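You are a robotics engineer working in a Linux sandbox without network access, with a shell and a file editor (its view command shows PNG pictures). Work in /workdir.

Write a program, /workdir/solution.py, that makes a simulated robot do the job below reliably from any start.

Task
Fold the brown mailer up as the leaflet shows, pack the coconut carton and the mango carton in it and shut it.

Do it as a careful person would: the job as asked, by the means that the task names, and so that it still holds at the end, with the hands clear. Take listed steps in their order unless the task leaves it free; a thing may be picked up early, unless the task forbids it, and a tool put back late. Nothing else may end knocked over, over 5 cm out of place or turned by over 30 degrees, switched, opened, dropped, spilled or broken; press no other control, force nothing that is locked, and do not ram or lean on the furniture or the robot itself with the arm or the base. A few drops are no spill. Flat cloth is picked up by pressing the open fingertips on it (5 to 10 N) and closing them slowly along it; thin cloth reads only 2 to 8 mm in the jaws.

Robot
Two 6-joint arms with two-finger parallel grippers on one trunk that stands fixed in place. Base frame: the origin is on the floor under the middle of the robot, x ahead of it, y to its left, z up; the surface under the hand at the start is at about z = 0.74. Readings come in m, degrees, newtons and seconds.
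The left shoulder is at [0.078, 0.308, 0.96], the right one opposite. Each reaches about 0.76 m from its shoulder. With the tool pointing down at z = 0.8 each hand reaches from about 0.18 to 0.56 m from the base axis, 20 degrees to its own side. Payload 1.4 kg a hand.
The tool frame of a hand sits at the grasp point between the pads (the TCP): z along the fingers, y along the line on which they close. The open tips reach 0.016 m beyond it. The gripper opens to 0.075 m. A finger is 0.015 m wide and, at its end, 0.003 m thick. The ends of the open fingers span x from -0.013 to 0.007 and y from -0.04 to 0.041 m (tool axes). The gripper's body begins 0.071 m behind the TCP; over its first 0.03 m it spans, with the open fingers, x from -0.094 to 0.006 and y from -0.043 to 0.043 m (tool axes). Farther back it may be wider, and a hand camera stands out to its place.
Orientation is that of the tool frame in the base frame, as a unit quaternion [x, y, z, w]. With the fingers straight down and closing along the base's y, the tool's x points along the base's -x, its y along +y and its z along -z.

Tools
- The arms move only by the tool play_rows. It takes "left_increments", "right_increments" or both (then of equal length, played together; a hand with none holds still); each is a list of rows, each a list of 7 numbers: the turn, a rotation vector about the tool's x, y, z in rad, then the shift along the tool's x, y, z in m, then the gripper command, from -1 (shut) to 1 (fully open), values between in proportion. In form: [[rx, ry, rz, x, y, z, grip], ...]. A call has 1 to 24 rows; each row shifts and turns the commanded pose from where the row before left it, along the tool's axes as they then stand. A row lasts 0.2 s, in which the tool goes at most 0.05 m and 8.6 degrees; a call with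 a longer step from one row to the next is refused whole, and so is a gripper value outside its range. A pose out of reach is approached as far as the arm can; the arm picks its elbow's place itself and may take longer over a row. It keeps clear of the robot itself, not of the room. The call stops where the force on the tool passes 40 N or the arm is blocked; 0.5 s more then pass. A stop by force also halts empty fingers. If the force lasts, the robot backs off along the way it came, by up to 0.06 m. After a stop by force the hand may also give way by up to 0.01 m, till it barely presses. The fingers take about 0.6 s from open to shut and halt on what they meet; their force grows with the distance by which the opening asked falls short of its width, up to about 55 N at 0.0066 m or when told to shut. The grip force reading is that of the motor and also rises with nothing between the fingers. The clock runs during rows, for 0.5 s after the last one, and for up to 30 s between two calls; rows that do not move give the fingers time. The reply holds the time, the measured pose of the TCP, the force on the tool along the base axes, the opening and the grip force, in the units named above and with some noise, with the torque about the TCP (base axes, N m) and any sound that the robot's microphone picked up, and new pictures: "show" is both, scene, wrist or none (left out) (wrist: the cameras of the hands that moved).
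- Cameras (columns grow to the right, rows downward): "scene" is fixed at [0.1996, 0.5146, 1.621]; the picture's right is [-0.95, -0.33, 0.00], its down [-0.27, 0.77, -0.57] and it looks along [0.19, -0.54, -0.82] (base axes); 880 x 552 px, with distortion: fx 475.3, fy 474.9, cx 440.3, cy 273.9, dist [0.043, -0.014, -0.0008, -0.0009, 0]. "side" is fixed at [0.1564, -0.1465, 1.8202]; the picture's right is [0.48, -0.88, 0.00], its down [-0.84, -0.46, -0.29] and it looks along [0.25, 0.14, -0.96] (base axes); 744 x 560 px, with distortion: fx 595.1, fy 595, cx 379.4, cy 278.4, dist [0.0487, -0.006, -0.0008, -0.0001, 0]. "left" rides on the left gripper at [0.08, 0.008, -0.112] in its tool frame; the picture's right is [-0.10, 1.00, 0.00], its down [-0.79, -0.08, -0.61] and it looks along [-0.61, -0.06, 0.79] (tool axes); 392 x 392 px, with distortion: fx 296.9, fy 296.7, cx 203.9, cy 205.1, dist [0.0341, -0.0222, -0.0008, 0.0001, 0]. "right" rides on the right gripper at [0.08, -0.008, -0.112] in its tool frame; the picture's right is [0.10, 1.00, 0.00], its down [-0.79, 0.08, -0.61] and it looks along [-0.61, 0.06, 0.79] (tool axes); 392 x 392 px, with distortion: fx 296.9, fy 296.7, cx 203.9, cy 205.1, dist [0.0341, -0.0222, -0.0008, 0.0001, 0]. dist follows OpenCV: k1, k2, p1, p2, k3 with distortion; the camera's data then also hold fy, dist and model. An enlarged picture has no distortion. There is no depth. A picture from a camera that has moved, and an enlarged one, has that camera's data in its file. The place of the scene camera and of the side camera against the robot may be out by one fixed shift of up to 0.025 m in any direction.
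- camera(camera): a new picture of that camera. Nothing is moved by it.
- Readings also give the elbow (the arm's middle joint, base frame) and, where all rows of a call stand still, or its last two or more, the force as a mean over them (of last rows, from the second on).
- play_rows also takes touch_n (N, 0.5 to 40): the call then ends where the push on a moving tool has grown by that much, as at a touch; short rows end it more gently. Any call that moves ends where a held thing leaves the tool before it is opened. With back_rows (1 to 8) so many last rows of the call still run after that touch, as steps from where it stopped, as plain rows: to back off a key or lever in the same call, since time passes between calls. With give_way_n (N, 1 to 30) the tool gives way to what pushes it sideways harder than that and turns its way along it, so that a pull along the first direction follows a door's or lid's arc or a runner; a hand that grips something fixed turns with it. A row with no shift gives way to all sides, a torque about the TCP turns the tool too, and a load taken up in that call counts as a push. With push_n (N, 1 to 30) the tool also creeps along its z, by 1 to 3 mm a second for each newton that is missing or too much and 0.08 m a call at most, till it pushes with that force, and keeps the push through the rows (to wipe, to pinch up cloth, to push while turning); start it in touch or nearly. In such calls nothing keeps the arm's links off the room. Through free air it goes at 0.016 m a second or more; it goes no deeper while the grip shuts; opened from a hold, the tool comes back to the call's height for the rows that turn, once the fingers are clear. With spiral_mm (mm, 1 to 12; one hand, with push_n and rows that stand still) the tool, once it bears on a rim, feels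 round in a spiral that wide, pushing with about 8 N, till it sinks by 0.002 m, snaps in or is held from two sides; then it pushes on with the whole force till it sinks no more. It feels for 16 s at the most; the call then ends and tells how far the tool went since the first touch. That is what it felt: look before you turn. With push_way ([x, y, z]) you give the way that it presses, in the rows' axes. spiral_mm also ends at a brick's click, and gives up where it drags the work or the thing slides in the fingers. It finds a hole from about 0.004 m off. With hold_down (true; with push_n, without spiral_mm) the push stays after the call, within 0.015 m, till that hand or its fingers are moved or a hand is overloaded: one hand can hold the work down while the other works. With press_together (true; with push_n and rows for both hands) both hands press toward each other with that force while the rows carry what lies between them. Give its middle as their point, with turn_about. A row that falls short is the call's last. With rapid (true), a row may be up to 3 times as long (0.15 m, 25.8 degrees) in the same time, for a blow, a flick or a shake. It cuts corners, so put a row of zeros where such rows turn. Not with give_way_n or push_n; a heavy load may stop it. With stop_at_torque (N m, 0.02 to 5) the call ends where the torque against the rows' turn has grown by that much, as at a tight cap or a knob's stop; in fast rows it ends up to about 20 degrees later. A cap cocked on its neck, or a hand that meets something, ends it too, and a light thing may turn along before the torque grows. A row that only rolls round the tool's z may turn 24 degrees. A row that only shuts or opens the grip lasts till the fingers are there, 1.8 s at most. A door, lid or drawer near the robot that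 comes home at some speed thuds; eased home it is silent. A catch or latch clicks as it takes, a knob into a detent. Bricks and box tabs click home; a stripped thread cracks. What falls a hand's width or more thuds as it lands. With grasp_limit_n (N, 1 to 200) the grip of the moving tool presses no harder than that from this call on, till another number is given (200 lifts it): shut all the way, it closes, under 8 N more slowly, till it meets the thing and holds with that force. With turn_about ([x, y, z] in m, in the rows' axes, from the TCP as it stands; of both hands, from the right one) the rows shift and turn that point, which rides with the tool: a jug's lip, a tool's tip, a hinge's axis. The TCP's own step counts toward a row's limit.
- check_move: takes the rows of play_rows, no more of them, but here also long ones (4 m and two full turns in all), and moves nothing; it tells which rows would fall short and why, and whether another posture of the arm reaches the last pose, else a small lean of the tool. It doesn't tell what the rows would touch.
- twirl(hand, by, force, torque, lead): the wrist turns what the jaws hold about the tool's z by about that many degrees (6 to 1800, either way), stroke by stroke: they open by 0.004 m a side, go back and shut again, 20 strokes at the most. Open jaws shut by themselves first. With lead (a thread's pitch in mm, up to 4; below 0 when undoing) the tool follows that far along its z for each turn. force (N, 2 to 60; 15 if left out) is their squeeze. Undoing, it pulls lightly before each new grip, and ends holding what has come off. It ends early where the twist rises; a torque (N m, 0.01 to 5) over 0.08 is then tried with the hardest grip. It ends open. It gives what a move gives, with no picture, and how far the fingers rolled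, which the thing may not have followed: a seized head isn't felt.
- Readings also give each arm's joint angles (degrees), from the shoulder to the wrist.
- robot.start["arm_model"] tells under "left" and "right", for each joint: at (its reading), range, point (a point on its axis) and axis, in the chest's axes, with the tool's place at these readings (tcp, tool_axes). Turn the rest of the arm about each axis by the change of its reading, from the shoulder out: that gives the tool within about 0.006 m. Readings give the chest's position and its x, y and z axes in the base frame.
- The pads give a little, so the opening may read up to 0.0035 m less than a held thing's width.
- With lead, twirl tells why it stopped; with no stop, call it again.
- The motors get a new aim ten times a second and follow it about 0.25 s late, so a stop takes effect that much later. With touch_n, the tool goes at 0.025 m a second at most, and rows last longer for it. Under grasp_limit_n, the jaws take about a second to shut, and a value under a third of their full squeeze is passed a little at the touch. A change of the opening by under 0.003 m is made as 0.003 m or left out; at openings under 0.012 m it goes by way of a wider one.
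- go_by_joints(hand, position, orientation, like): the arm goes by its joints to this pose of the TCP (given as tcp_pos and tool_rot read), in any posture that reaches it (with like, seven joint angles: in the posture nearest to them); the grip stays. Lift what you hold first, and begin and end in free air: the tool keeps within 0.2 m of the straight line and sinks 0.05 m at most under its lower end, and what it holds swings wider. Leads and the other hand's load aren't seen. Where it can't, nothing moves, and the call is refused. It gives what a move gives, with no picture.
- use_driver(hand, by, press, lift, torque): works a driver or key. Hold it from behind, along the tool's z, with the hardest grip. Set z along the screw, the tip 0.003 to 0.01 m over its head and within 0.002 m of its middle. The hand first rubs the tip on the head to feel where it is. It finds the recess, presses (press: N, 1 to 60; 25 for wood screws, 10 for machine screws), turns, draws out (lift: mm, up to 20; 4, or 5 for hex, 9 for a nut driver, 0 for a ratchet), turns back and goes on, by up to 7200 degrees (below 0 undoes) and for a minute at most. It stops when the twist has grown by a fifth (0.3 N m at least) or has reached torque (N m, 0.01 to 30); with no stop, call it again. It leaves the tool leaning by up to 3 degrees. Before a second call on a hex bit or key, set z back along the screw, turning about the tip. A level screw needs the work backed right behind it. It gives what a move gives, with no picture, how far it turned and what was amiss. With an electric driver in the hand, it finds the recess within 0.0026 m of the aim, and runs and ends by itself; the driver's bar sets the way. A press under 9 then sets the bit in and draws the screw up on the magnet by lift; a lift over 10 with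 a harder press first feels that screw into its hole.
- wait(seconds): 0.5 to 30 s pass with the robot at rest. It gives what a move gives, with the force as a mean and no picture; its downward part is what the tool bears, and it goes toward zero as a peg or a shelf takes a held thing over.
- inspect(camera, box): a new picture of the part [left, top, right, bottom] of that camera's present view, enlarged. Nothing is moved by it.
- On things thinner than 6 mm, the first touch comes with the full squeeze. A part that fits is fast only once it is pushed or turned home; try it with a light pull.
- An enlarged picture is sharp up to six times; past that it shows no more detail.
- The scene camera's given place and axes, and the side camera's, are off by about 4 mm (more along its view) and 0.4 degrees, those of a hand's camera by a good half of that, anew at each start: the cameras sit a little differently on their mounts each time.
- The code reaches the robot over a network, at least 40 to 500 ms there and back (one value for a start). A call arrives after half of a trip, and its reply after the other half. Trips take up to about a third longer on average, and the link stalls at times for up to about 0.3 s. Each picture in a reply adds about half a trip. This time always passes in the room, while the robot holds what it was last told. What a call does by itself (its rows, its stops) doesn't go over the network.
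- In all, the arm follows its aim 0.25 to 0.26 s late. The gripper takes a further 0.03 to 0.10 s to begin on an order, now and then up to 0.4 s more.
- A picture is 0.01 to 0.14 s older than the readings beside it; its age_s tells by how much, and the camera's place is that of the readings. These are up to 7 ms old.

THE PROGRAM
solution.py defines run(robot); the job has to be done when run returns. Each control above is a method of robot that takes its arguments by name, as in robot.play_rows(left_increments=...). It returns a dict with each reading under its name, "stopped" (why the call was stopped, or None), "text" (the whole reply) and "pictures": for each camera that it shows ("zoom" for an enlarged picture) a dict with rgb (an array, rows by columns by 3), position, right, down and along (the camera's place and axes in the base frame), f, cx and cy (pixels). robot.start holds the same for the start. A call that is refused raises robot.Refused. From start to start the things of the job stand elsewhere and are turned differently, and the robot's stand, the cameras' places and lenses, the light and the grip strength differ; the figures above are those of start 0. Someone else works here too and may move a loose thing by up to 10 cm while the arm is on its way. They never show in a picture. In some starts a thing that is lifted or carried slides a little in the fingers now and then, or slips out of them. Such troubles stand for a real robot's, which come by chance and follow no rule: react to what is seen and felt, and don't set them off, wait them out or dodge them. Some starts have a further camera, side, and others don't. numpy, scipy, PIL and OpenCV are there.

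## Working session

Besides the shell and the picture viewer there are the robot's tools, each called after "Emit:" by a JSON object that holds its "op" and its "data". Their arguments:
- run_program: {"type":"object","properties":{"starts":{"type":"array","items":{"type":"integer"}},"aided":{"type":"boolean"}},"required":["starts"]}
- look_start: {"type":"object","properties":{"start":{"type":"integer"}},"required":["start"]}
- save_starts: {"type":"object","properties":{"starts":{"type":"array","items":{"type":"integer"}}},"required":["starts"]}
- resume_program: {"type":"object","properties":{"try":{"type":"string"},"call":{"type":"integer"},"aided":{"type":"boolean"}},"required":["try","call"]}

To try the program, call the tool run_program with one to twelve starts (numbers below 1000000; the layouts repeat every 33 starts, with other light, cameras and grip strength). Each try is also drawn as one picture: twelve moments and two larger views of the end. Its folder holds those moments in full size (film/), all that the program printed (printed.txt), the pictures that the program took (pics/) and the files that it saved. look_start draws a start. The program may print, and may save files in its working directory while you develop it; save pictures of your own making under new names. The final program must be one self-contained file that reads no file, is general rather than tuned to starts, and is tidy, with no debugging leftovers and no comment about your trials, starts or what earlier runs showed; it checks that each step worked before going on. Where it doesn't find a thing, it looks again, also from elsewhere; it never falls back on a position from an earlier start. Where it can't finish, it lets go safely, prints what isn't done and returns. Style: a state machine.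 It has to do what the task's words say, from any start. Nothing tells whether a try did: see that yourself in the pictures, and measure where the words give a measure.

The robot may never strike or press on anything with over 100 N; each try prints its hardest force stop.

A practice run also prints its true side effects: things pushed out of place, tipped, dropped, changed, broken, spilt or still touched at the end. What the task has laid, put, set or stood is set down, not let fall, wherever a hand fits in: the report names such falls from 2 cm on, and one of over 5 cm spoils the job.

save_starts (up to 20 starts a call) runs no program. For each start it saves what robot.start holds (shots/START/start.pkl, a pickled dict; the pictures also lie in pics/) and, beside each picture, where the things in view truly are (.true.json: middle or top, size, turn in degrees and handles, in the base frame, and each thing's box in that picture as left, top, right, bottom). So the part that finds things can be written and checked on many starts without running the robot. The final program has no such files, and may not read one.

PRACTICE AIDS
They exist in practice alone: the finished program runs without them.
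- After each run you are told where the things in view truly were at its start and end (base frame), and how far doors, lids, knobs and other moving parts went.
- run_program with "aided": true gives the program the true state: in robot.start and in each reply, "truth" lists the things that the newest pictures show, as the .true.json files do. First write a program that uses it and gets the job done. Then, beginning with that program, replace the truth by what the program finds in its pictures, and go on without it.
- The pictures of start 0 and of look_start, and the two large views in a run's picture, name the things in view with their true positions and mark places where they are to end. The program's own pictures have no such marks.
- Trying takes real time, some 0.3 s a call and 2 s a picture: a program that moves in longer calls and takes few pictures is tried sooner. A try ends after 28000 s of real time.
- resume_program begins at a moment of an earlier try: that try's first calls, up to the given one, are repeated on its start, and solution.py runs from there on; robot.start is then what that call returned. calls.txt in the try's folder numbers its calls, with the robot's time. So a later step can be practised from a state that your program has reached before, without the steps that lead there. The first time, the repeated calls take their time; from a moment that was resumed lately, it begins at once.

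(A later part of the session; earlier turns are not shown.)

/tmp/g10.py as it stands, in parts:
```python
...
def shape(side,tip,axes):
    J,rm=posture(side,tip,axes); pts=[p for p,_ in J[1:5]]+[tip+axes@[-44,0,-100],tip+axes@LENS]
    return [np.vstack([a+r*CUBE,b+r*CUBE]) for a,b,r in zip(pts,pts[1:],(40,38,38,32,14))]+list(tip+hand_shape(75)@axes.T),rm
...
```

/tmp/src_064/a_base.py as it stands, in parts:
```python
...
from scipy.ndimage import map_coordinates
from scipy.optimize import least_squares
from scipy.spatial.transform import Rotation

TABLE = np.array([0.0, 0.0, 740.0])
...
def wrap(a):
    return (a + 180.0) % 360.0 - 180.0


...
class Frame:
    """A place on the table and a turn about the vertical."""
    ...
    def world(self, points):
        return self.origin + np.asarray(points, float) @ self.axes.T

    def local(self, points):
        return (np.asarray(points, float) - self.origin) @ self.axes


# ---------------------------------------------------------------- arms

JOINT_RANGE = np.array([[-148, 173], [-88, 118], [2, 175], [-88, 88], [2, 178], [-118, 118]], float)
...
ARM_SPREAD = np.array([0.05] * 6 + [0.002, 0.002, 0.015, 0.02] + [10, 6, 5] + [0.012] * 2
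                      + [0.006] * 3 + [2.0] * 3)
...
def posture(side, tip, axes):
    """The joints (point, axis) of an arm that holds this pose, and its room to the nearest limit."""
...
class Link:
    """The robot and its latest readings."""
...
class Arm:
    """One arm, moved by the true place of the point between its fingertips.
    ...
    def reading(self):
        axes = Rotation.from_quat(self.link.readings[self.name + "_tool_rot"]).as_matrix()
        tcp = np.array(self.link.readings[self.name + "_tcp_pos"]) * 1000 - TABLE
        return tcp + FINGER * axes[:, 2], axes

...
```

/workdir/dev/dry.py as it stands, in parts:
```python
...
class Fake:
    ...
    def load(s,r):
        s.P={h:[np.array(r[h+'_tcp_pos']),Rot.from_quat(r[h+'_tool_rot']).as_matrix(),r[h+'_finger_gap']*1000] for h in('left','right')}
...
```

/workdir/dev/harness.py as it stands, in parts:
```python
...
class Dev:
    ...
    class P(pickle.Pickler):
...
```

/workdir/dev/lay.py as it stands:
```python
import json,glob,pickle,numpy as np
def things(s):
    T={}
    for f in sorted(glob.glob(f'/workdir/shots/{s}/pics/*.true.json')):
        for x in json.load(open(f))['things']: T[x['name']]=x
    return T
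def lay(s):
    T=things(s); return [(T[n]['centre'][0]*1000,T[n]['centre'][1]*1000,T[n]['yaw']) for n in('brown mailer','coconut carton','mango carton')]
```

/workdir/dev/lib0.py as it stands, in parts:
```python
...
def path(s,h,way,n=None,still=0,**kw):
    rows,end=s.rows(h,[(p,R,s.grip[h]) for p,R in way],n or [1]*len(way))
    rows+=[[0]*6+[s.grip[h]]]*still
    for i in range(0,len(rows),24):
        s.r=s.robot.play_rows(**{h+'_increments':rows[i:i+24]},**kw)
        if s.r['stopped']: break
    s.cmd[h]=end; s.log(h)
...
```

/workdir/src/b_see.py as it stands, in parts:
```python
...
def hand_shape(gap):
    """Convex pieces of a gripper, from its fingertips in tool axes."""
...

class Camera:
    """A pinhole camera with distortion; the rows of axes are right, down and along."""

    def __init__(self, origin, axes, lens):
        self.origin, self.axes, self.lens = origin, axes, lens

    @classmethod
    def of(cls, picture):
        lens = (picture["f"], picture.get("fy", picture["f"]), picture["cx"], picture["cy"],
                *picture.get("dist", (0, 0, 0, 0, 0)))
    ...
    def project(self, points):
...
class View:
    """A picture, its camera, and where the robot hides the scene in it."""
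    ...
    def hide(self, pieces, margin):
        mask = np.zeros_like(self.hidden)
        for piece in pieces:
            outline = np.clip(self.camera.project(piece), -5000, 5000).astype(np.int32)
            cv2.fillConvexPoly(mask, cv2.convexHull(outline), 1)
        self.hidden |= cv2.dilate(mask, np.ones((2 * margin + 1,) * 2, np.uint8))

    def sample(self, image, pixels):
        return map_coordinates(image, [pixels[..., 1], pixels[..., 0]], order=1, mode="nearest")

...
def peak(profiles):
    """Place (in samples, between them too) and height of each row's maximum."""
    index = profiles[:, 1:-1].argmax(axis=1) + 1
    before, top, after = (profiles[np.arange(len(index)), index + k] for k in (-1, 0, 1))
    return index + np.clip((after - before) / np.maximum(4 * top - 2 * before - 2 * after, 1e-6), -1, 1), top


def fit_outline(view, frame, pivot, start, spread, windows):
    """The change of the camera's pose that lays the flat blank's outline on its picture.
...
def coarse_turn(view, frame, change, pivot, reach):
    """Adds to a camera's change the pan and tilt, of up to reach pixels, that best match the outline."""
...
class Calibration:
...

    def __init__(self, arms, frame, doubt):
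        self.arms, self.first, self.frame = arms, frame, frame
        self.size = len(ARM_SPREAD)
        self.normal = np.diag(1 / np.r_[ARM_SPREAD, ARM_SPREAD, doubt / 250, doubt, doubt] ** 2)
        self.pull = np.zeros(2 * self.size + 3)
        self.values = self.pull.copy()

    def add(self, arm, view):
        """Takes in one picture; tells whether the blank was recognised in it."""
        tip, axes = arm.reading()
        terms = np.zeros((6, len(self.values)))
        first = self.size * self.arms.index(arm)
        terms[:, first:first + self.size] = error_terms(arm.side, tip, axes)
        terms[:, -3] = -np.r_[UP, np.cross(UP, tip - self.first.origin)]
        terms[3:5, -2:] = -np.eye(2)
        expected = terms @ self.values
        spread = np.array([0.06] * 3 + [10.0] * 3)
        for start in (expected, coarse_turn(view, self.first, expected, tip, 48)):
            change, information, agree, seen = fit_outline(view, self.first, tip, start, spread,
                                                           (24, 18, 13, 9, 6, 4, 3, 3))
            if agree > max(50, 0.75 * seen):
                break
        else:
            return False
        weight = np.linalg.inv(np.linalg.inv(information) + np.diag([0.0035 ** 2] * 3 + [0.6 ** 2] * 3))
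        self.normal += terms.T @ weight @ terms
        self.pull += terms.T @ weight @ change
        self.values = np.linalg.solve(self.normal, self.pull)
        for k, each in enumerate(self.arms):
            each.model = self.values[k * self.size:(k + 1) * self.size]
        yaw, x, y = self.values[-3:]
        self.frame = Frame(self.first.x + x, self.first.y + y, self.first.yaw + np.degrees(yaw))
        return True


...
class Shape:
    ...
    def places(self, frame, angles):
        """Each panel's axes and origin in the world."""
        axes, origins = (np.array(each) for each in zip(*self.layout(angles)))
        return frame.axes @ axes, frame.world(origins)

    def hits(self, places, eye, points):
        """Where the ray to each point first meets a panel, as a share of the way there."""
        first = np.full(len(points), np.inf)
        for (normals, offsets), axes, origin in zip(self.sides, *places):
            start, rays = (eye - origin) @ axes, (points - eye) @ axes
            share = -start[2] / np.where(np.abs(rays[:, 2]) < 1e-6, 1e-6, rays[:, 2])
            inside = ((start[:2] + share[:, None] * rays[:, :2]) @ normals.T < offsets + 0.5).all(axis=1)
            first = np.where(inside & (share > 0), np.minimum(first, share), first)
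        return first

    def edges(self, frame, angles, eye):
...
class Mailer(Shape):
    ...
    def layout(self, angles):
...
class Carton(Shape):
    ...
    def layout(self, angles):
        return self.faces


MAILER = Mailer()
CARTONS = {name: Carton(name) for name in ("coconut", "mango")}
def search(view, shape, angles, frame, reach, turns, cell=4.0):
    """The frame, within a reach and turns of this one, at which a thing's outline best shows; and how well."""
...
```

```bash
cd /workdir; cat /tmp/top.py; cat /tmp/p1.py; cat /tmp/e9.py; python - <<'E'
import sys; sys.path.insert(0,'dev')
from lay import *
for s in range(33):
    T=things(s); L=lay(s)
    print(s,' | '.join('%4.0f %4.0f %4.0f'%l for l in L), [ (k,np.round(np.array(v['centre'])*1000).astype(int).tolist()) for k,v in T.items() if 'mailer' not in k and 'carton' not in k])
E
```

```text
import sys,pickle,glob,json
exec(open('/workdir/src/a_base.py').read()); exec(open('/workdir/src/b_see.py').read())
ims=[]
X,Y=np.meshgrid(np.arange(1000,100,-5.),np.arange(750,-750,-5.),indexing='ij')
P=np.stack([X,Y,0*X],-1)
for s in map(int,sys.argv[2:]):
    r=pickle.load(open(f'/workdir/shots/{s}/start.pkl','rb')); p=r['pictures'][sys.argv[1]]
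    px=Camera.of(p).project(P).astype(np.float32)
    im=cv2.remap(p['rgb'],px[...,0],px[...,1],cv2.INTER_LINEAR)
    im=(255*(im/255.)**0.7).astype(np.uint8)
    cv2.putText(im,str(s),(4,16),0,0.55,(255,255,0),2); cv2.circle(im,(150,int((1000-378)/5)),2,(255,0,0),-1); ims.append(im)
while len(ims)%5: ims.append(ims[0]*0)
cv2.imwrite('/tmp/a.png',np.vstack([np.hstack(ims[i:i+5]) for i in range(0,len(ims),5)])[:,:,::-1])
import sys,pickle,time; sys.path.insert(0,'/workdir/dev'); from lay import *
for f in 'a_base','b_see': exec(open(f'/workdir/src/{f}.py').read())
class R: pass
for s in map(int,sys.argv[1:]):
    r=R(); r.start=pickle.load(open(f'/workdir/shots/{s}/start.pkl','rb')); v=View(r.start['pictures']['scene']); L=lay(s); t=time.time(); out=[]
    f,q=search(v,MAILER,{},Frame(440,0,0),280,np.arange(0,360,5),6)
    f,q=search(v,MAILER,{},f,16,np.arange(-4,4.1,1),2.5)
    out.append('%4d %4d %4d q%.2f'%(f.x-L[0][0],f.y-L[0][1],wrap(f.yaw-L[0][2]),q)); off=np.array([f.x-L[0][0],f.y-L[0][1]])
    for n,l,y in(('coconut',L[1],300),('mango',L[2],-300)):
        f,q=search(v,CARTONS[n],{},Frame(480,y,0),330,np.arange(0,180,10),5)
        f,q=search(v,CARTONS[n],{},f,24,np.arange(-10,10.1,2),2.5)
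        out.append('%4d %4d %4d q%.2f'%(f.x-l[0]-off[0],f.y-l[1]-off[1],wrap(2*(f.yaw-l[2]))/2,q))
    print(s,' | '.join(out),'%.1fs'%(time.time()-t))
def look(job, side, label, both=True):
    """dev: pictures from the look-outs, belief from the truth"""
    hand = job.hands(side)[0]
    tall = job.angles.get(('back', 0), 0) > 45
    for k, (p, cam) in enumerate((((140, -70, 140), 305), ((175, -30, 150) if tall else (150, 10, 140), 5))):
        if DRY or both or k == 0:
            hand.go(p, attitude(cam), OPEN, rest=2)
            if not DRY: keep(f'{label}_{k}', dict(job.link.call('camera', camera=hand.arm.name)['pictures'][hand.arm.name], arm=side))
    if DRY:
        if label == 'back': job.angles['back', 0] = 89
        return
    r = job.link.readings
    for cam in (hand.arm.name, 'scene', 'side'):
        if cam != hand.arm.name: r = job.link.call('camera', camera=cam)
        job.box = true_frame(r) or job.box
        for k, v in true_angles(r).items():
            name = {'out': 'outer', 'top': 'rim', 'in': 'inner', 'fe': 'front ear', 'be': 'back ear', 'w': 'wing'}.get(k[:-1])
            job.angles[(name, 1 if k[-1] == 'R' else -1) if name else (k, 0)] = v
        if true_frame(r) and len(true_angles(r)) >= 9: break
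    for k in range(2):
        if f'{label}_{k}' in OUT: OUT[f'{label}_{k}'].update(frame=(job.box.x, job.box.y, job.box.yaw), angles=dict(job.angles))
    say(label, '[%.0f %.0f %.0f]' % (job.box.x, job.box.y, job.box.yaw), ' '.join(f"{k[0].replace(' ', '_')}{' +-'[k[1]].strip()}={v:.0f}" for k, v in sorted(job.angles.items()) if abs(v - Dev.said.get(k, 0)) > 1.5))
    Dev.said = dict(job.angles)
Dev.said = {}
def A(job, name, side, default):
    return default if DRY else job.angles.get((name, side), default)
def s_front(job):
    job.start_front_wall(); look(job, 1, 'started')
    job.flatten_front_ear(A(job, 'front', 0, 15)); look(job, 1, 'flat')
    job.bend_front_wall(A(job, 'front', 0, 10), 154, 7); look(job, 1, 'wall')
def s_right(job):
    hand, holder = job.hands(1)
    holder.rise(40); holder.press(55, 28, attitude(270, 10, 0))
    job.turn_front_ear(1, A(job, 'front', 0, 87)); look(job, 1, 'feR')
    job.turn_back_ear(1); look(job, 1, 'beR')
    job.bend_side(1); look(job, 1, 'stripR')
def s_left(job):
    hand, holder = job.hands(1)
    holder.rise(100); holder.go([150, -20, 140], attitude(270))
    hand.go([50, -28, 150], attitude(270, 16, 270))
    hand.press(50, -28, attitude(270, 16, 270)); look(job, -1, 'swap')
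    job.turn_front_ear(-1, A(job, 'front', 0, 85)); look(job, -1, 'feL')
    job.turn_back_ear(-1); look(job, -1, 'beL')
def s_back(job):
    hand, holder = job.hands(1)
    holder.go([130, 80, 110], attitude(270))
    job.raise_back_wall(); job.angles['back', 0] = 89; look(job, 1, 'back')
    job.nudge_front_wall(1); look(job, 1, 'nudged')
def s_rollR(job):
    job.hands(1)[0].go([130, -30, 150], attitude(270, 30, 270), 75)
    job.roll_side(1, A(job, 'outer', 1, 35)); job.seat_side(1)
def s_rollL(job):
    hand = job.hands(-1)[0]
    hand.arm.grip(46); hand.arm.shift(hand.vector([5, -30, 80])); look(job, -1, 'seatedR')
    job.bend_side(-1); look(job, -1, 'stripL')
    hand = job.hands(-1)[0]; hand.go([130, -30, 150], attitude(270, 30, 270), 75)
    job.roll_side(-1, A(job, 'outer', -1, 35)); job.seat_side(-1)
    job.let_go_of_side(1); job.let_go_of_side(-1)
    job.hands(1)[0].go([260, -20, 170], attitude(0, 40, 0), 56); look(job, -1, 'sides')
def s_pack(job):
    for k, name in enumerate(('coconut', 'mango')):
        if not DRY: job.pack(true_carton(job, name), CARD + 21 * k)
        look(job, 2 * k - 1, 'packed' + name)
        job.hands(2 * k - 1)[0].go([260, -20, 170], attitude(0, 40, 0), 56)
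def s_wings(job):
    for side in (-1, 1):
        job.hold_front_wall(-side); look(job, side, 'held%d' % side)
        job.fold_wing(side, A(job, 'lid', 0, 0)); look(job, side, 'wing%d' % side)
        if side < 0: job.let_go_of_front_wall(1); job.hands(1)[0].go([200, -40, 170], attitude(0, 30, 0), 56)
    job.fold_tuck(A(job, 'lid', 0, 0)); look(job, 1, 'tuck')
    job.let_go_of_front_wall(-1); look(job, -1, 'free')
def s_shut(job):
    job.hands(-1)[0].go([150, -20, 150], attitude(270, 35, 0), 0)
    job.hold_rim(-1); look(job, 1, 'rim')
    job.hands(1)[0].go([150, -20, 240], attitude(0, 35, 0), 30)
    job.lower_lid(A(job, 'lid', 0, -6), A(job, 'tuck', 0, 60))
    job.hands(1)[0].rise(130); look(job, 1, 'low')
    job.press_lid(); look(job, 1, 'shut')
    hand = job.hands(-1)[0]; hand.arm.shift(hand.vector([60, 0, 90])); look(job, 1, 'end')
STEPS = [s_front, s_right, s_left, s_back, s_rollR, s_rollL, s_pack, s_wings, s_shut]
def steps(job, first=0, last=99):
    for step in STEPS[first:last]:
        step(job); mark(step.__name__[2:])
def experiment(job):
    for a in job.arms: job.park(a)
    job.link.clicks = 5; job.link.__class__.clicks = 0
    Job.seat_side = lambda s, side: s.hands(side)[0].go([90, 23, 18], ROLL_AXES, 9)
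    steps(job)
0  341  -45 -112 |  597  165  138 |  528 -393   57 []
1  445   12  143 |  406  289  102 |  489 -342 -140 []
2  420  -23  -24 |  627  269   39 |  465 -419  118 []
3  466  -97 -122 |  612  204 -109 |  536 -446  -73 []
4  372  -56  -99 |  434  340   78 |  527 -287  -40 []
5  437    8 -115 |  349  301  -11 |  415 -290 -163 []
6  478  199   95 |  647  502  132 |  552 -139  -28 []
7  460   78 -126 |  615  327 -119 |  648 -316 -136 []
8  417 -148  -76 |  386  182  148 |  521 -411 -142 []
9  408  -22 -123 |  403  294   42 |  476 -396   65 []
10  449   77 -128 |  611  347  160 |  689 -197   47 []
11  304   26  -53 |  354  368  -52 |  318 -323 -117 []
12  410  107 -118 |  473  440  -79 |  486 -258 -156 []
13  358   45 -161 |  395  316  -37 |  389 -369   75 []
14  429   65  -57 |  427  411  165 |  641 -186   29 []
15  457   -8  -36 |  318  358   64 |  378 -278   22 []
16  381  -52  122 |  450  292 -111 |  532 -333  126 []
17  500   99 -138 |  509  397 -109 |  509 -285  100 []
18  315   -5  -61 |  444  351  -17 |  330 -445  -62 []
19  546  188  150 |  398  433 -154 |  638 -178  101 []
20  413   69  -86 |  592  334 -135 |  618 -177  -88 []
21  450  111 -179 |  434  392   65 |  397 -295 -126 []
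22  429 -141  -90 |  544  231 -156 |  567 -379 -150 []
23  399  -23 -154 |  286  298  -48 |  293 -361 -118 []
24  435 -103 -103 |  568  305  -93 |  524 -441 -131 []
25  442  -74   70 |  413  221   62 |  452 -395  154 []
26  353  -34  -70 |  593  159  150 |  605 -284  143 []
27  391   14 -106 |  404  347  -43 |  472 -351  148 []
28  379    0  139 |  505  393 -143 |  468 -224   41 []
29  543  105   43 |  610  518   11 |  597  -94 -158 []
30  491   62   98 |  545  341 -139 |  483 -339  -59 []
31  518 -111  113 |  409  196    2 |  509 -380 -157 []
32  347   -7  -97 |  411  362 -127 |  432 -413  156 []
```

View /workdir/start0/pics/000_scene.png

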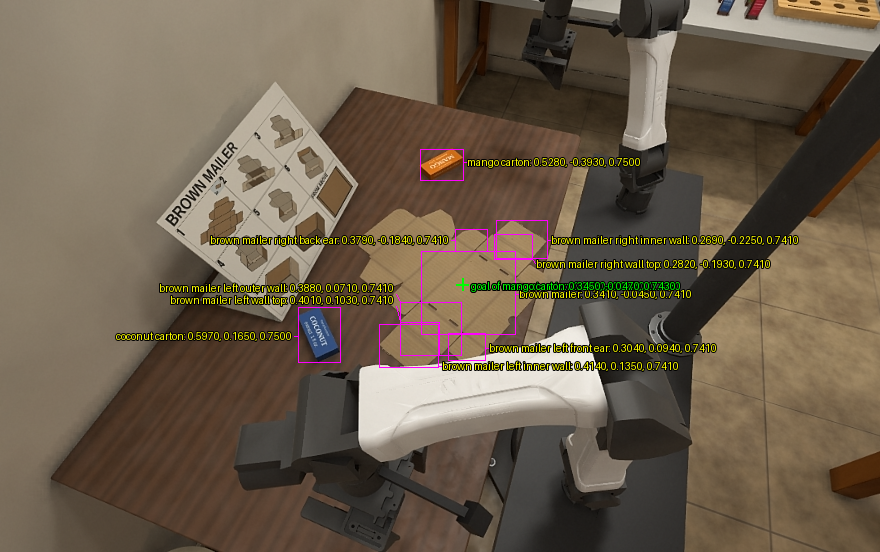

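```bash
cd /workdir; python /tmp/top.py scene 0 3 6 11 17 18 19 25 26 28 29 7 10 14 23
```

```text
(no output)
```

View /tmp/a.png

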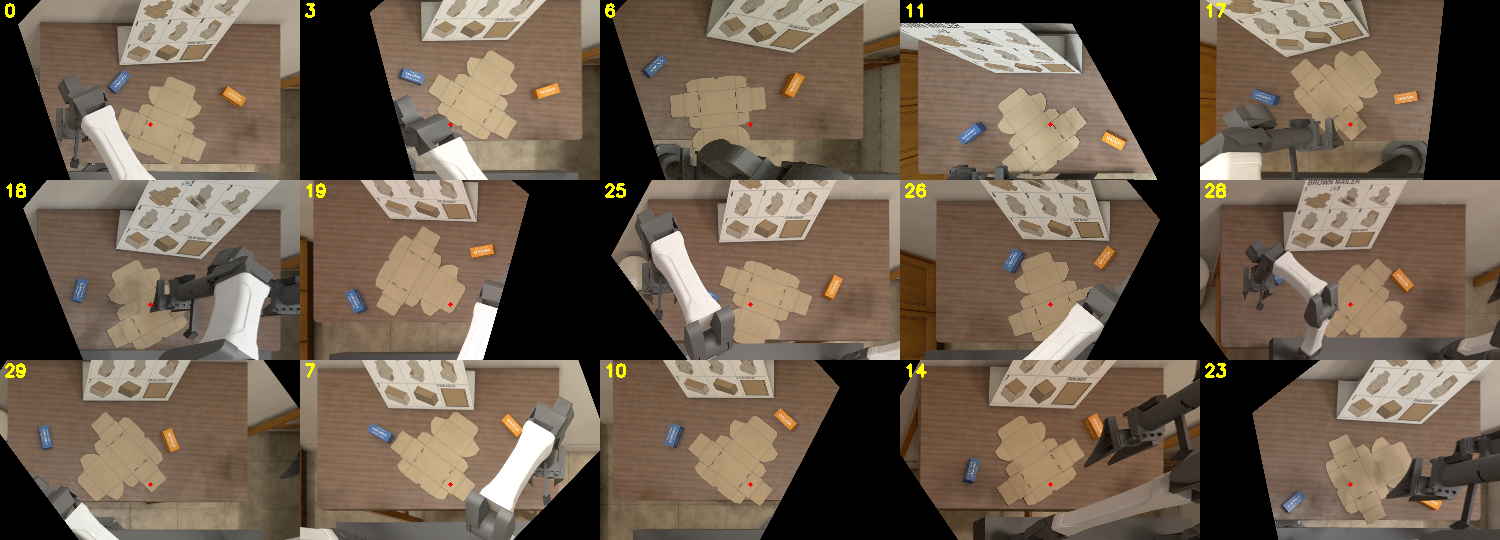

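```bash
cd /workdir; cp -r src /tmp/src_065; python - <<'E'
import re
p='src/a_base.py'; s=open(p).read()
s=s.replace('''from scipy.optimize import least_squares
''','''from scipy.optimize import least_squares
from scipy.spatial import cKDTree
''')
s=s.replace('''    def local(self, points):
        return (np.asarray(points, float) - self.origin) @ self.axes
''','''    def local(self, points):
        return (np.asarray(points, float) - self.origin) @ self.axes

    def moved(self, x, y, yaw=0.0):
        return Frame(self.x + x, self.y + y, self.yaw + yaw)
''')
open(p,'w').write(s)
p='src/b_see.py'; s=open(p).read()
s=s.replace('''class Camera:
''','''def arm_balls(side, tip, axes):
    """Balls (middle, radius) that cover an arm and its hand camera."""
    joints = [point for point, _ in posture(side, tip, axes)[0][:5]]
    chain = zip(joints, joints[1:] + [tip - 115 * axes[:, 2]], (65, 58, 52, 50, 52))
    balls = [(a + share * (b - a), radius) for a, b, radius in chain for share in np.linspace(0, 1, 9)]
    return balls + [(tip + axes @ [x, 0, -135], 34) for x in (30, 60, 90)]


class Camera:
''')
s=s.replace('''    def sample(self, image, pixels):
''','''    def hide_balls(self, balls):
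        for middle, radius in balls:
            depth, distance = self.camera.depth(middle), np.linalg.norm(middle - self.camera.origin)
            if depth > 0.5 * distance:
                size = self.camera.lens[0] * radius * distance / depth ** 2
                cv2.circle(self.hidden, tuple(self.camera.project(middle).astype(int).tolist()), int(size), 1, -1)

    def sample(self, image, pixels):
''')
s=s.replace('''    def __init__(self, arms, frame, doubt):
        self.arms, self.first, self.frame = arms, frame, frame
        self.size = len(ARM_SPREAD)
        self.normal = np.diag(1 / np.r_[ARM_SPREAD, ARM_SPREAD, doubt / 250, doubt, doubt] ** 2)
        self.pull = np.zeros(2 * self.size + 3)
        self.values = self.pull.copy()
''','''    def __init__(self, arms):
        self.arms, self.size = arms, len(ARM_SPREAD)
        self.first = self.frame = None
        self.normal = np.diag(1 / np.r_[ARM_SPREAD, ARM_SPREAD, 1, 1, 1] ** 2)
        self.pull, self.values = np.zeros((2, 2 * self.size + 3))

    def restart(self, frame, doubt):
        """The blank lies at a new place; what is known of the arms is kept."""
        self.first = self.frame = frame
        through = self.normal[:, -3:] @ np.linalg.inv(self.normal[-3:, -3:])
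        self.normal, self.pull = self.normal - through @ self.normal[-3:], self.pull - through @ self.pull[-3:]
        self.normal[-3:, -3:] = np.diag(1 / np.array([doubt / 400, doubt, doubt]) ** 2)
        self.values = np.linalg.solve(self.normal, self.pull)
''')
s=s.replace("coarse_turn(view, self.first, expected, tip, 48)","coarse_turn(view, self.first, expected, tip, 72)")
s=s.replace("self.frame = Frame(self.first.x + x, self.first.y + y, self.first.yaw + np.degrees(yaw))","self.frame = self.first.moved(x, y, np.degrees(yaw))")
s=s.replace('''        axes, origins = (np.array(each) for each in zip(*self.layout(angles)))
        return frame.axes @ axes, frame.world(origins)
''','''        axes, origins = (np.array(each) for each in zip(*self.layout(angles)))
        return frame.axes @ axes, frame.world(origins)

    def rim(self, frame, angles=None, owner=None, local=None):
        """The world's points that lie so on these panels; if none are given, all along the panels' edges."""
        owner, local = (self.owner, self.points) if owner is None else (owner, local)
        axes, origins = self.places(frame, angles or {})
        return origins[owner] + np.einsum("nij,nj->ni", axes[owner], local)

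    def pieces(self, frame, angles=None):
        points = self.rim(frame, angles)
        return [points[self.owner == index] for index in range(len(self.sides))]
''')
s+='''

def match(view, shape, edges, window):
    """For edge points in plain view: their index, the nearby pixel that shows an edge, the way across, and its strength."""
    camera = view.camera
    pixels = camera.project(edges.points)
    along = camera.project(edges.points + np.cross(edges.points - camera.origin, edges.outward) / 300) - pixels
    across = along[:, ::-1] * [1, -1] / (np.linalg.norm(along, axis=1, keepdims=True) + 1e-9)
    across *= np.sign(((camera.project(edges.points + edges.outward) - pixels) * across).sum(axis=1))[:, None]
    seen = np.flatnonzero(view.clear(pixels) & (camera.depth(edges.points) > 50) & edges.free)
    offsets = np.arange(-window - 2, window + 2.1, 0.5)
    grid = pixels[seen, None] + offsets[:, None] * across[seen, None]
    values, clear = view.sample(view.likeness[shape.name], grid), view.clear(grid)
    place, height = peak((values[:, :-4] - values[:, 4:]) * (clear[:, :-4] & clear[:, 4:]) / shape.contrast)
    return seen, pixels[seen] + (offsets[2] + place[:, None] / 2) * across[seen], across[seen], height


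def fit(views, shape, frame, angles, doubt, windows):
    """Moves a thing till its edges lie on those in the pictures; tells the frame and the share of edges that agree."""
    spread = np.array([doubt, doubt, doubt / 2])
    values, agree = np.zeros(3), 0.0
    for window in windows:
        found, count = [], 0
        for view in views:
            edges = shape.edges(frame.moved(*values), angles, view.camera.origin)
            seen, pixels, across, strength = match(view, shape, edges, window)
            good, count = strength > 0.25, count + len(seen)
            found.append((view.camera, edges.owner[seen[good]], edges.local[seen[good]], pixels[good], across[good]))
        if count < 15:
            return frame, 0.0

        def misfit(x):
            off = [((camera.project(shape.rim(frame.moved(*x), angles, owner, local)) - pixels) * across).sum(axis=1)
                   for camera, owner, local, pixels, across in found]
            return np.concatenate(off + [x / spread * window / 4])

        result = least_squares(misfit, values, loss="cauchy", f_scale=window / 4, x_scale=spread, xtol=1e-3, ftol=1e-3)
        values, agree = result.x, (np.abs(result.fun[:-3]) < 2.0).sum() / count
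    return frame.moved(*values), agree


def find(view, shape, angles, frame, reach, turn):
    """Looks for a thing within a reach and a turn of a frame; tells its frame and the share of edges that agree."""
    step = 10 if isinstance(shape, Carton) else 5
    frame, _ = search(view, shape, angles, frame, reach, np.arange(-turn, turn + 1, step), 5.0)
    frame, _ = search(view, shape, angles, frame, 16, np.linspace(-step, step, 7), 2.5)
    return fit([view], shape, frame, angles, 6.0, (6, 4, 3))


class Table:
    """What the scene picture shows of the table's top: its near edge, its margins, and what stands at its back."""
    CELL = 5.0

    def __init__(self, view):
        x, y = np.mgrid[150:950:self.CELL, -650:650:self.CELL]
        cells = np.stack([x, y, 0 * x], axis=-1)
        pixels = view.camera.project(cells)
        redness, seen = view.sample(view.log[..., 0] - view.log[..., 1], pixels), view.clear(pixels)
        wood = np.median(redness[seen & (x > 320) & (x < 620) & (np.abs(y) < 440)])
        other = cv2.morphologyEx((seen & (redness < 0.68 * wood)).astype(np.uint8), cv2.MORPH_OPEN, np.ones((3, 3))) > 0
        middle = np.abs(y) < 400
        beyond = (other & middle).sum(axis=1) > 0.5 * (seen & middle).sum(axis=1)
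        self.near = x[beyond & (x[:, 0] < 400), 0].max(initial=150.0) + self.CELL
        self.bounds = cKDTree(np.r_[cells[other], cells[-1]][:, :2])
        self.stand = cKDTree(np.r_[cells[other & middle & (x > 520)], cells[-1]][:, :2])

    def margin(self, points):
        return self.bounds.query(points[..., :2])[0].min()

    def room(self, points):
        return self.stand.query(points[..., :2])[0].min()
'''
open(p,'w').write(s)
E
cat > /tmp/p2.py <<'E'
import sys,pickle,time; sys.path.insert(0,'/workdir/dev'); from lay import *
for f in 'a_base','b_see': exec(open(f'/workdir/src/{f}.py').read())
class R: pass
ims=[]
for s in map(int,sys.argv[1:]):
    r=R(); r.start=pickle.load(open(f'/workdir/shots/{s}/start.pkl','rb')); v=View(r.start['pictures']['scene']); L=lay(s); t=time.time(); out=[]
    link=Link(r)
    for n in 'left','right':
        a=Arm(link,n); tip,ax=a.reading(); v.hide_balls(arm_balls(a.side,tip,ax)); v.hide(tip+hand_shape(75)@ax.T,8)
    f,q=find(v,MAILER,{},Frame(440,0,0),280,180)
    out.append('%4d %4d %4.1f q%.2f'%(f.x-L[0][0],f.y-L[0][1],wrap(f.yaw-L[0][2]),q))
    B=Frame(*L[0]); piv=B.origin
    ch=np.r_[0,0,0,B.x-f.x,B.y-f.y,0]
    ch,_,ag,seen=fit_outline(v,B,piv,ch,np.array([.01,.01,.02,15,15,15]),(8,6,4,3,3)); v.camera=v.camera.moved(ch,piv)
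    out.append('%s %.2f'%(ch[3:].round(),ag/seen)); fr=[]
    for n,l,y in(('coconut',L[1],300),('mango',L[2],-300)):
        f,q=find(v,CARTONS[n],{},Frame(480,y,0),330,90); fr.append(f)
        out.append('%4d %4d %4d q%.2f'%(f.x-l[0],f.y-l[1],wrap(2*(f.yaw-l[2]))/2,q))
    v.hide(MAILER.pieces(B),6)
    for f in fr: v.hide(CARTONS['mango'].pieces(f),6)
    T=Table(v); far=T.stand.data[np.abs(T.stand.data[:,1])<85][:,0].min()
    print(s,' | '.join(out),'near',T.near,'far',far,'%.1fs'%(time.time()-t))
    X,Y=np.meshgrid(np.arange(950,150,-5.),np.arange(650,-650,-5.),indexing='ij'); P=np.stack([X,Y,0*X],-1)
    px=v.camera.project(P).astype(np.float32); im=cv2.remap(v.rgb,px[...,0],px[...,1],cv2.INTER_LINEAR)
    im[~v.clear(px)]//=2; im[T.bounds.query(P[...,:2])[0]<1]=(0,120,255); im[T.stand.query(P[...,:2])[0]<1]=(255,0,0)
    cv2.putText(im,str(s),(4,16),0,0.55,(255,255,0),2); ims.append(im)
while len(ims)%6: ims.append(ims[0]*0)
cv2.imwrite('/tmp/a.png',np.vstack([np.hstack(ims[i:i+6]) for i in range(0,len(ims),6)])[:,:,::-1])
E
python /tmp/p2.py $(seq 0 32)
```

```text
0  -12   -4 -0.4 q0.94 | [13. -0. -6.] 0.96 |    0    0    0 q1.00 |    0   -1   -1 q0.95 near 200.0 far 690.0 1.1s
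1    2   -5  0.1 q0.82 | [ 1. -2. -8.] 0.89 |    0    0    0 q1.00 |   -1   -3    0 q0.96 near 295.0 far 770.0 1.1s
2  -16   -6 -0.0 q0.70 | [ 10.  -8. -14.] 0.99 |    0    1    0 q0.98 |    0   -4   -1 q0.94 near 155.0 far 730.0 1.1s
3    4   -9  0.6 q0.91 | [ -1.   1. -11.] 1.00 |    1    0    0 q0.75 |    0   -1    0 q1.00 near 300.0 far 795.0 1.1s
4   12  -25 -0.1 q0.74 | [ -6.   9. -18.] 0.99 |    0    0    0 q0.90 |  226  118  -15 q0.44 near 185.0 far 700.0 1.1s
5   12   18  0.4 q0.83 | [ -6.  -3. -15.] 0.99 |    2    1    0 q1.00 |  378  203   78 q0.44 near 250.0 far 725.0 1.1s
6   18  -41 -0.4 q0.40 | [ -7.   7. -27.] 0.94 |    0    0    0 q1.00 |    1   -1    0 q0.87 near 300.0 far 730.0 1.1s
7   10    7 -0.4 q0.97 | [ -6.  -3. -10.] 0.98 |   -1    0    0 q1.00 |    7    1    0 q0.95 near 190.0 far 740.0 1.1s
8   15  -19 -0.3 q0.55 | [ -9.  -1. -17.] 0.98 |    0    0    0 q0.98 |    0    0    0 q0.96 near 250.0 far 715.0 1.1s
9   -1    5 -0.5 q0.97 | [  6.   6. -12.] 1.00 | -142 -326   45 q0.39 |    3    1    0 q1.00 near 195.0 far 755.0 1.1s
10    4   18 -0.3 q0.67 | [ -3. -14. -12.] 1.00 |   -2    0    0 q1.00 |    3    1    0 q0.99 near 255.0 far 805.0 1.1s
11  -10    1  0.2 q0.94 | [ 9.  6. -8.] 0.97 |    0    0    0 q0.99 |   -1    0    0 q0.99 near 155.0 far 645.0 1.1s
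12   -5   14  0.2 q0.72 | [ -0.   3. -14.] 1.00 |    0    0    0 q1.00 |    1    1    0 q1.00 near 160.0 far 745.0 1.1s
13    2   14 -0.6 q0.59 | [  0.   0. -16.] 0.95 | -119  174   37 q0.56 |    3    0    0 q0.89 near 165.0 far 680.0 1.1s
14   12  -11 -0.0 q0.88 | [ -6.   0. -12.] 1.00 |    2    0    0 q0.99 |    0    0   -1 q0.94 near 220.0 far 740.0 1.1s
15   17  -16  1.2 q0.52 | [-10.   6. -13.] 1.00 |    1    1    0 q0.99 |  385  160   66 q0.53 near 190.0 far 690.0 1.1s
16   -1   10 -0.2 q0.71 | [ -3.  -3. -14.] 0.95 |   -2    1    2 q0.74 |    0    2    0 q0.96 near 195.0 far 685.0 1.1s
17    4    4 -0.2 q0.68 | [ -4.   6. -16.] 1.00 |   -3    1    0 q1.00 |    1    1    0 q1.00 near 300.0 far 765.0 1.1s
18    0    2 -0.3 q0.85 | [  2.  -9. -14.] 1.00 |    0    0    0 q0.99 |  322  257  -26 q0.40 near 160.0 far 620.0 1.1s
19    2   17 -0.3 q0.65 | [  6.  -3. -22.] 1.00 |    0    0    0 q1.00 |    1    2    0 q0.80 near 155.0 far 790.0 1.1s
20   -1    4  0.5 q0.39 | [ 11.   5. -23.] 0.97 |    0    1    0 q1.00 |    2    2    0 q0.78 near 180.0 far 730.0 1.1s
21   15   11  0.3 q0.87 | [ -7.  -6. -19.] 1.00 |   -1    1   -1 q0.85 |    2    0    0 q0.99 near 170.0 far 695.0 1.1s
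22    1    2 -0.2 q0.98 | [ 0. -0. -4.] 1.00 |    0    0    0 q1.00 |    1    1    1 q0.86 near 185.0 far 755.0 1.1s
23    7   -8 -0.2 q0.92 | [-4.  3. -6.] 0.97 |    0    0    0 q0.96 |  438   25   69 q0.37 near 200.0 far 690.0 1.2s
24    9   -5 -0.3 q0.96 | [ -5.   1. -11.] 1.00 |   -2    0    0 q1.00 | -300  145   56 q0.50 near 195.0 far 740.0 1.1s
25    5   -2  0.3 q0.86 | [-1. -3. -9.] 0.86 |  324  -84  -60 q0.47 |    0   -3    0 q0.99 near 185.0 far 685.0 1.1s
26   -4   14  0.3 q0.78 | [  8.  -1. -16.] 1.00 |    2   -1    0 q1.00 |    1    0    0 q0.99 near 200.0 far 705.0 1.1s
27    0   -7  0.0 q0.90 | [  6.  -1. -13.] 1.00 |    2    0    0 q1.00 |  326  165   -6 q0.38 near 215.0 far 750.0 1.1s
28   26  -21 -0.4 q0.72 | [-14.   5. -23.] 0.75 | -304  242  -35 q0.38 |    3    0    1 q0.96 near 200.0 far 625.0 1.1s
29   -1    5 -0.7 q0.97 | [ 4. -9. -9.] 1.00 |   -3    0    0 q0.99 |    0   -2    0 q0.89 near 300.0 far 800.0 1.1s
30   -2    7  0.3 q0.80 | [  7.   4. -16.] 1.00 |    1   -2    0 q0.95 |   -3    1    0 q0.88 near 245.0 far 715.0 1.1s
31    7    9 -0.7 q0.71 | [ -0.  -3. -18.] 0.96 |   -1   -1    0 q1.00 |    2    0    0 q0.99 near 245.0 far 675.0 1.1s
32    3    0  0.4 q0.84 | [  3. -10. -18.] 0.93 |    3   -1    0 q0.99 |  318  158  -66 q0.45 near 190.0 far 705.0 1.2s
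```

View /tmp/a.png

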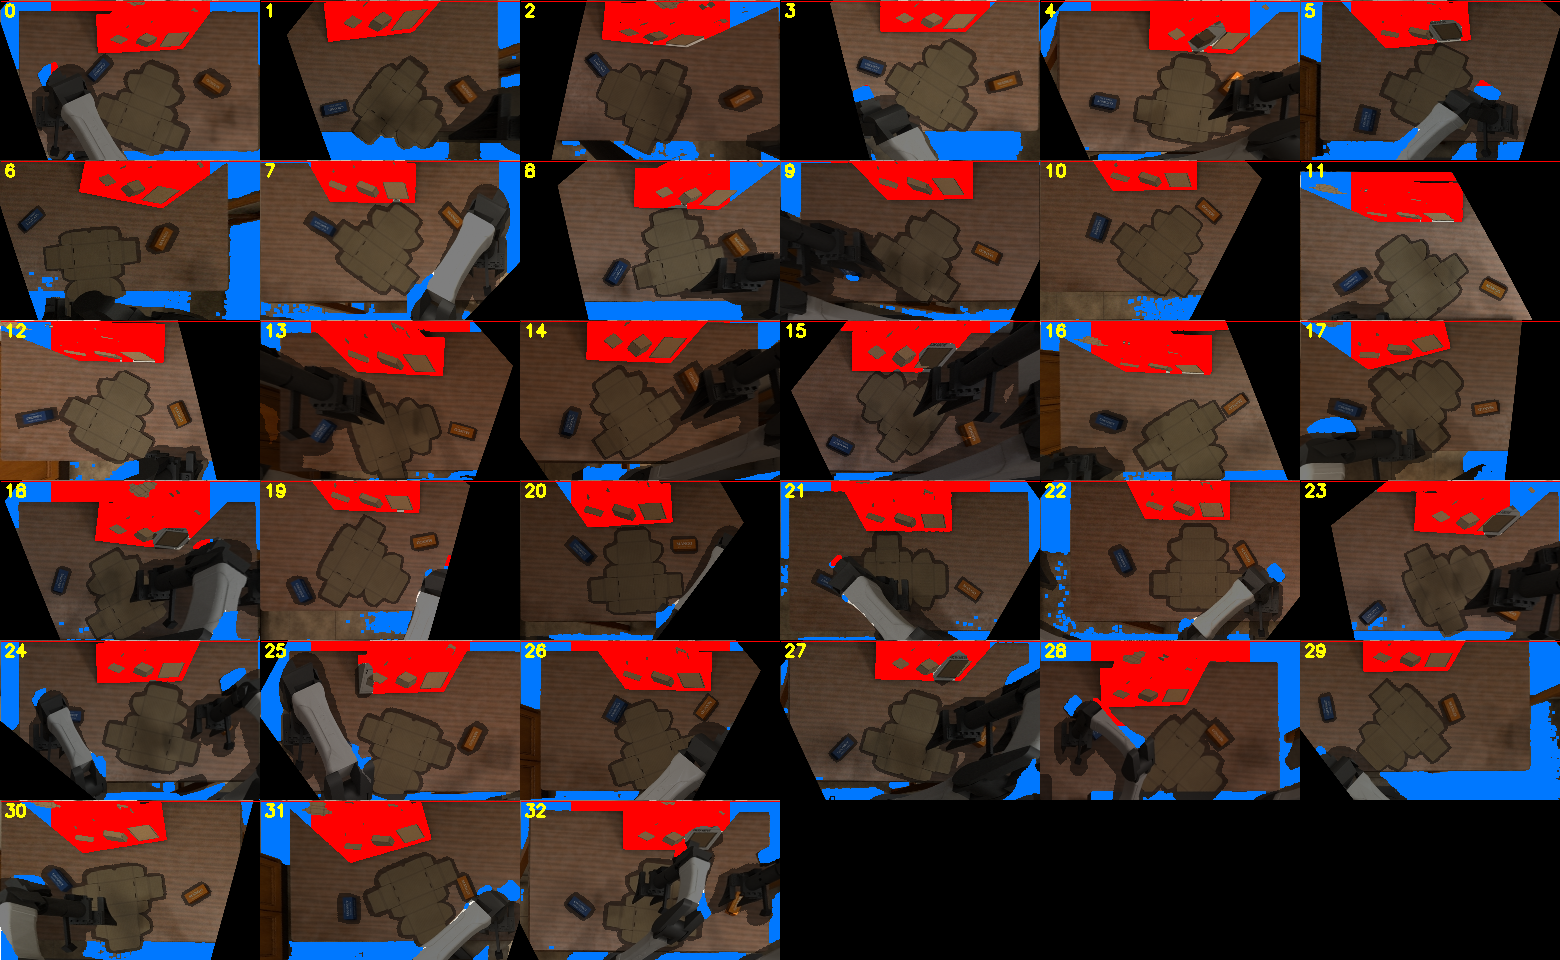

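```bash
cd /workdir; cat > /tmp/p3.py <<'E'
import sys,pickle,time; sys.path.insert(0,'/workdir/dev'); from lay import *
for f in 'a_base','b_see': exec(open(f'/workdir/src/{f}.py').read())
np.set_printoptions(precision=2,suppress=True,linewidth=200)
class R: pass
for s in map(int,sys.argv[1:]):
    r=R(); r.start=pickle.load(open(f'/workdir/shots/{s}/start.pkl','rb')); v=View(r.start['pictures']['scene']); L=lay(s); t=time.time(); out=[]
    link=Link(r)
    for n in 'left','right':
        a=Arm(link,n); tip,ax=a.reading(); v.hide_balls(arm_balls(a.side,tip,ax)); v.hide(tip+hand_shape(75)@ax.T,8)
    B=Frame(*L[0]); piv=B.origin
    f,q=find(v,MAILER,{},B,50,5)
    ch,_,ag,seen=fit_outline(v,B,piv,np.r_[0,0,0,B.x-f.x,B.y-f.y,0],np.array([.01,.01,.02,15,15,15]),(8,6,4,3,3)); v.camera=v.camera.moved(ch,piv)
    v.hide(MAILER.pieces(B),6)
    x,y=np.mgrid[170:360:15.,-380:380:5.]; px=v.camera.project(np.stack([x,y,0*x],-1)); ok=v.clear(px)
    a=np.ma.array(v.sample(v.log[...,0]-v.log[...,1],px),mask=~ok); b=np.ma.array(v.sample(v.log[...,1]-v.log[...,2],px),mask=~ok)
    a,b=np.ma.median(a,1).filled(0),np.ma.median(b,1).filled(0)
    print('%2d'%s,' '.join('%3d/%-3d'%(100*(p-a[-1]),100*(q-b[-1])) for p,q in zip(a,b)),'%.2f %.2f'%(a[-1],b[-1]))
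E
python /tmp/p3.py 1 2 3 5 6 8 10 12 17 19 20 22 29 30 31 11 18
```

```text
 1  -9/4    -9/5    -9/5    -9/4    -9/4   -10/2    -9/2    -9/1    -9/1     1/0     0/0     2/0     0/0   0.24 0.25
 2  -9/5    -9/5    -9/5    -9/6    -9/5    -7/5     0/0     0/0     0/0     0/0     0/0     0/0     0/0   0.31 0.24
 3 -16/1   -16/1   -16/0   -15/1   -15/1   -15/1   -15/1   -15/1   -15/1    -1/0     0/0     0/1     0/0   0.28 0.23
 5 -23/-16 -23/-16 -10/4    -9/4    -8/6    -6/6     2/2     0/1     1/1     0/0     0/1     1/0     0/0   0.25 0.22
 6  -8/11   -5/12   -6/12   -9/7   -10/5   -10/4   -10/4   -10/4   -10/3     0/0    -1/-1   -1/-1    0/0   0.26 0.29
 8 -11/3   -10/3   -10/3   -10/3   -10/3    -6/5    -1/-3   -1/-3    0/-2    0/-1    1/0     0/-1    0/0   0.22 0.19
10  -7/5    -7/6    -7/5    -8/5    -7/5    -8/5    -7/5    -6/6    -5/8     2/1     1/0     1/0     0/0   0.27 0.25
12  -8/5    -8/5    -8/5    -7/5    -7/5    -6/5     2/0     1/1     2/1     1/1     1/1     1/0     0/0   0.27 0.23
17  -2/13   -2/13   -2/12   -3/11   -4/10  -16/-6  -17/-8  -14/-3  -15/-1    2/3     1/2    -1/0     0/0   0.27 0.25
19  -7/6    -8/5    -9/5    -9/5    -9/5    -9/4    -9/5    -9/4    -9/5     0/0     0/0     0/0     0/0   0.31 0.23
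20 -23/-18  -7/8    -6/9    -2/12    1/18    7/22   -1/-1    0/0     0/0     0/0     1/1     1/2     0/0   0.31 0.26
22 -27/-24 -11/4   -10/4    -8/6    -7/6     5/16   -2/-2   -2/-3   -2/-2    0/0     0/-1    0/0     0/0   0.37 0.30
29 -10/3   -10/3   -10/3   -10/3   -10/3   -10/3   -10/3   -10/3    -9/4    -1/-1    0/-1   -2/-1    0/0   0.26 0.24
30 -11/4   -12/3   -12/2   -12/2   -12/3    -3/5    -1/0    -1/-1    0/0     0/0     0/0     0/0     0/0   0.25 0.24
31 -10/4   -10/3   -10/3   -11/3   -11/3    -7/4     1/1     0/1     1/1     1/1     1/0     1/1     0/0   0.29 0.28
11   0/0     0/0     1/1     1/1     0/1     1/1     1/1     0/2     5/5     2/5     3/3     0/1     0/0   0.21 0.18
18  -3/-3   -3/-3   -4/-3   -2/-2   -3/-2   -1/-1   -3/-2   -1/-1    0/-1   -2/-2    0/-1   -2/-2    0/0   0.22 0.18
```

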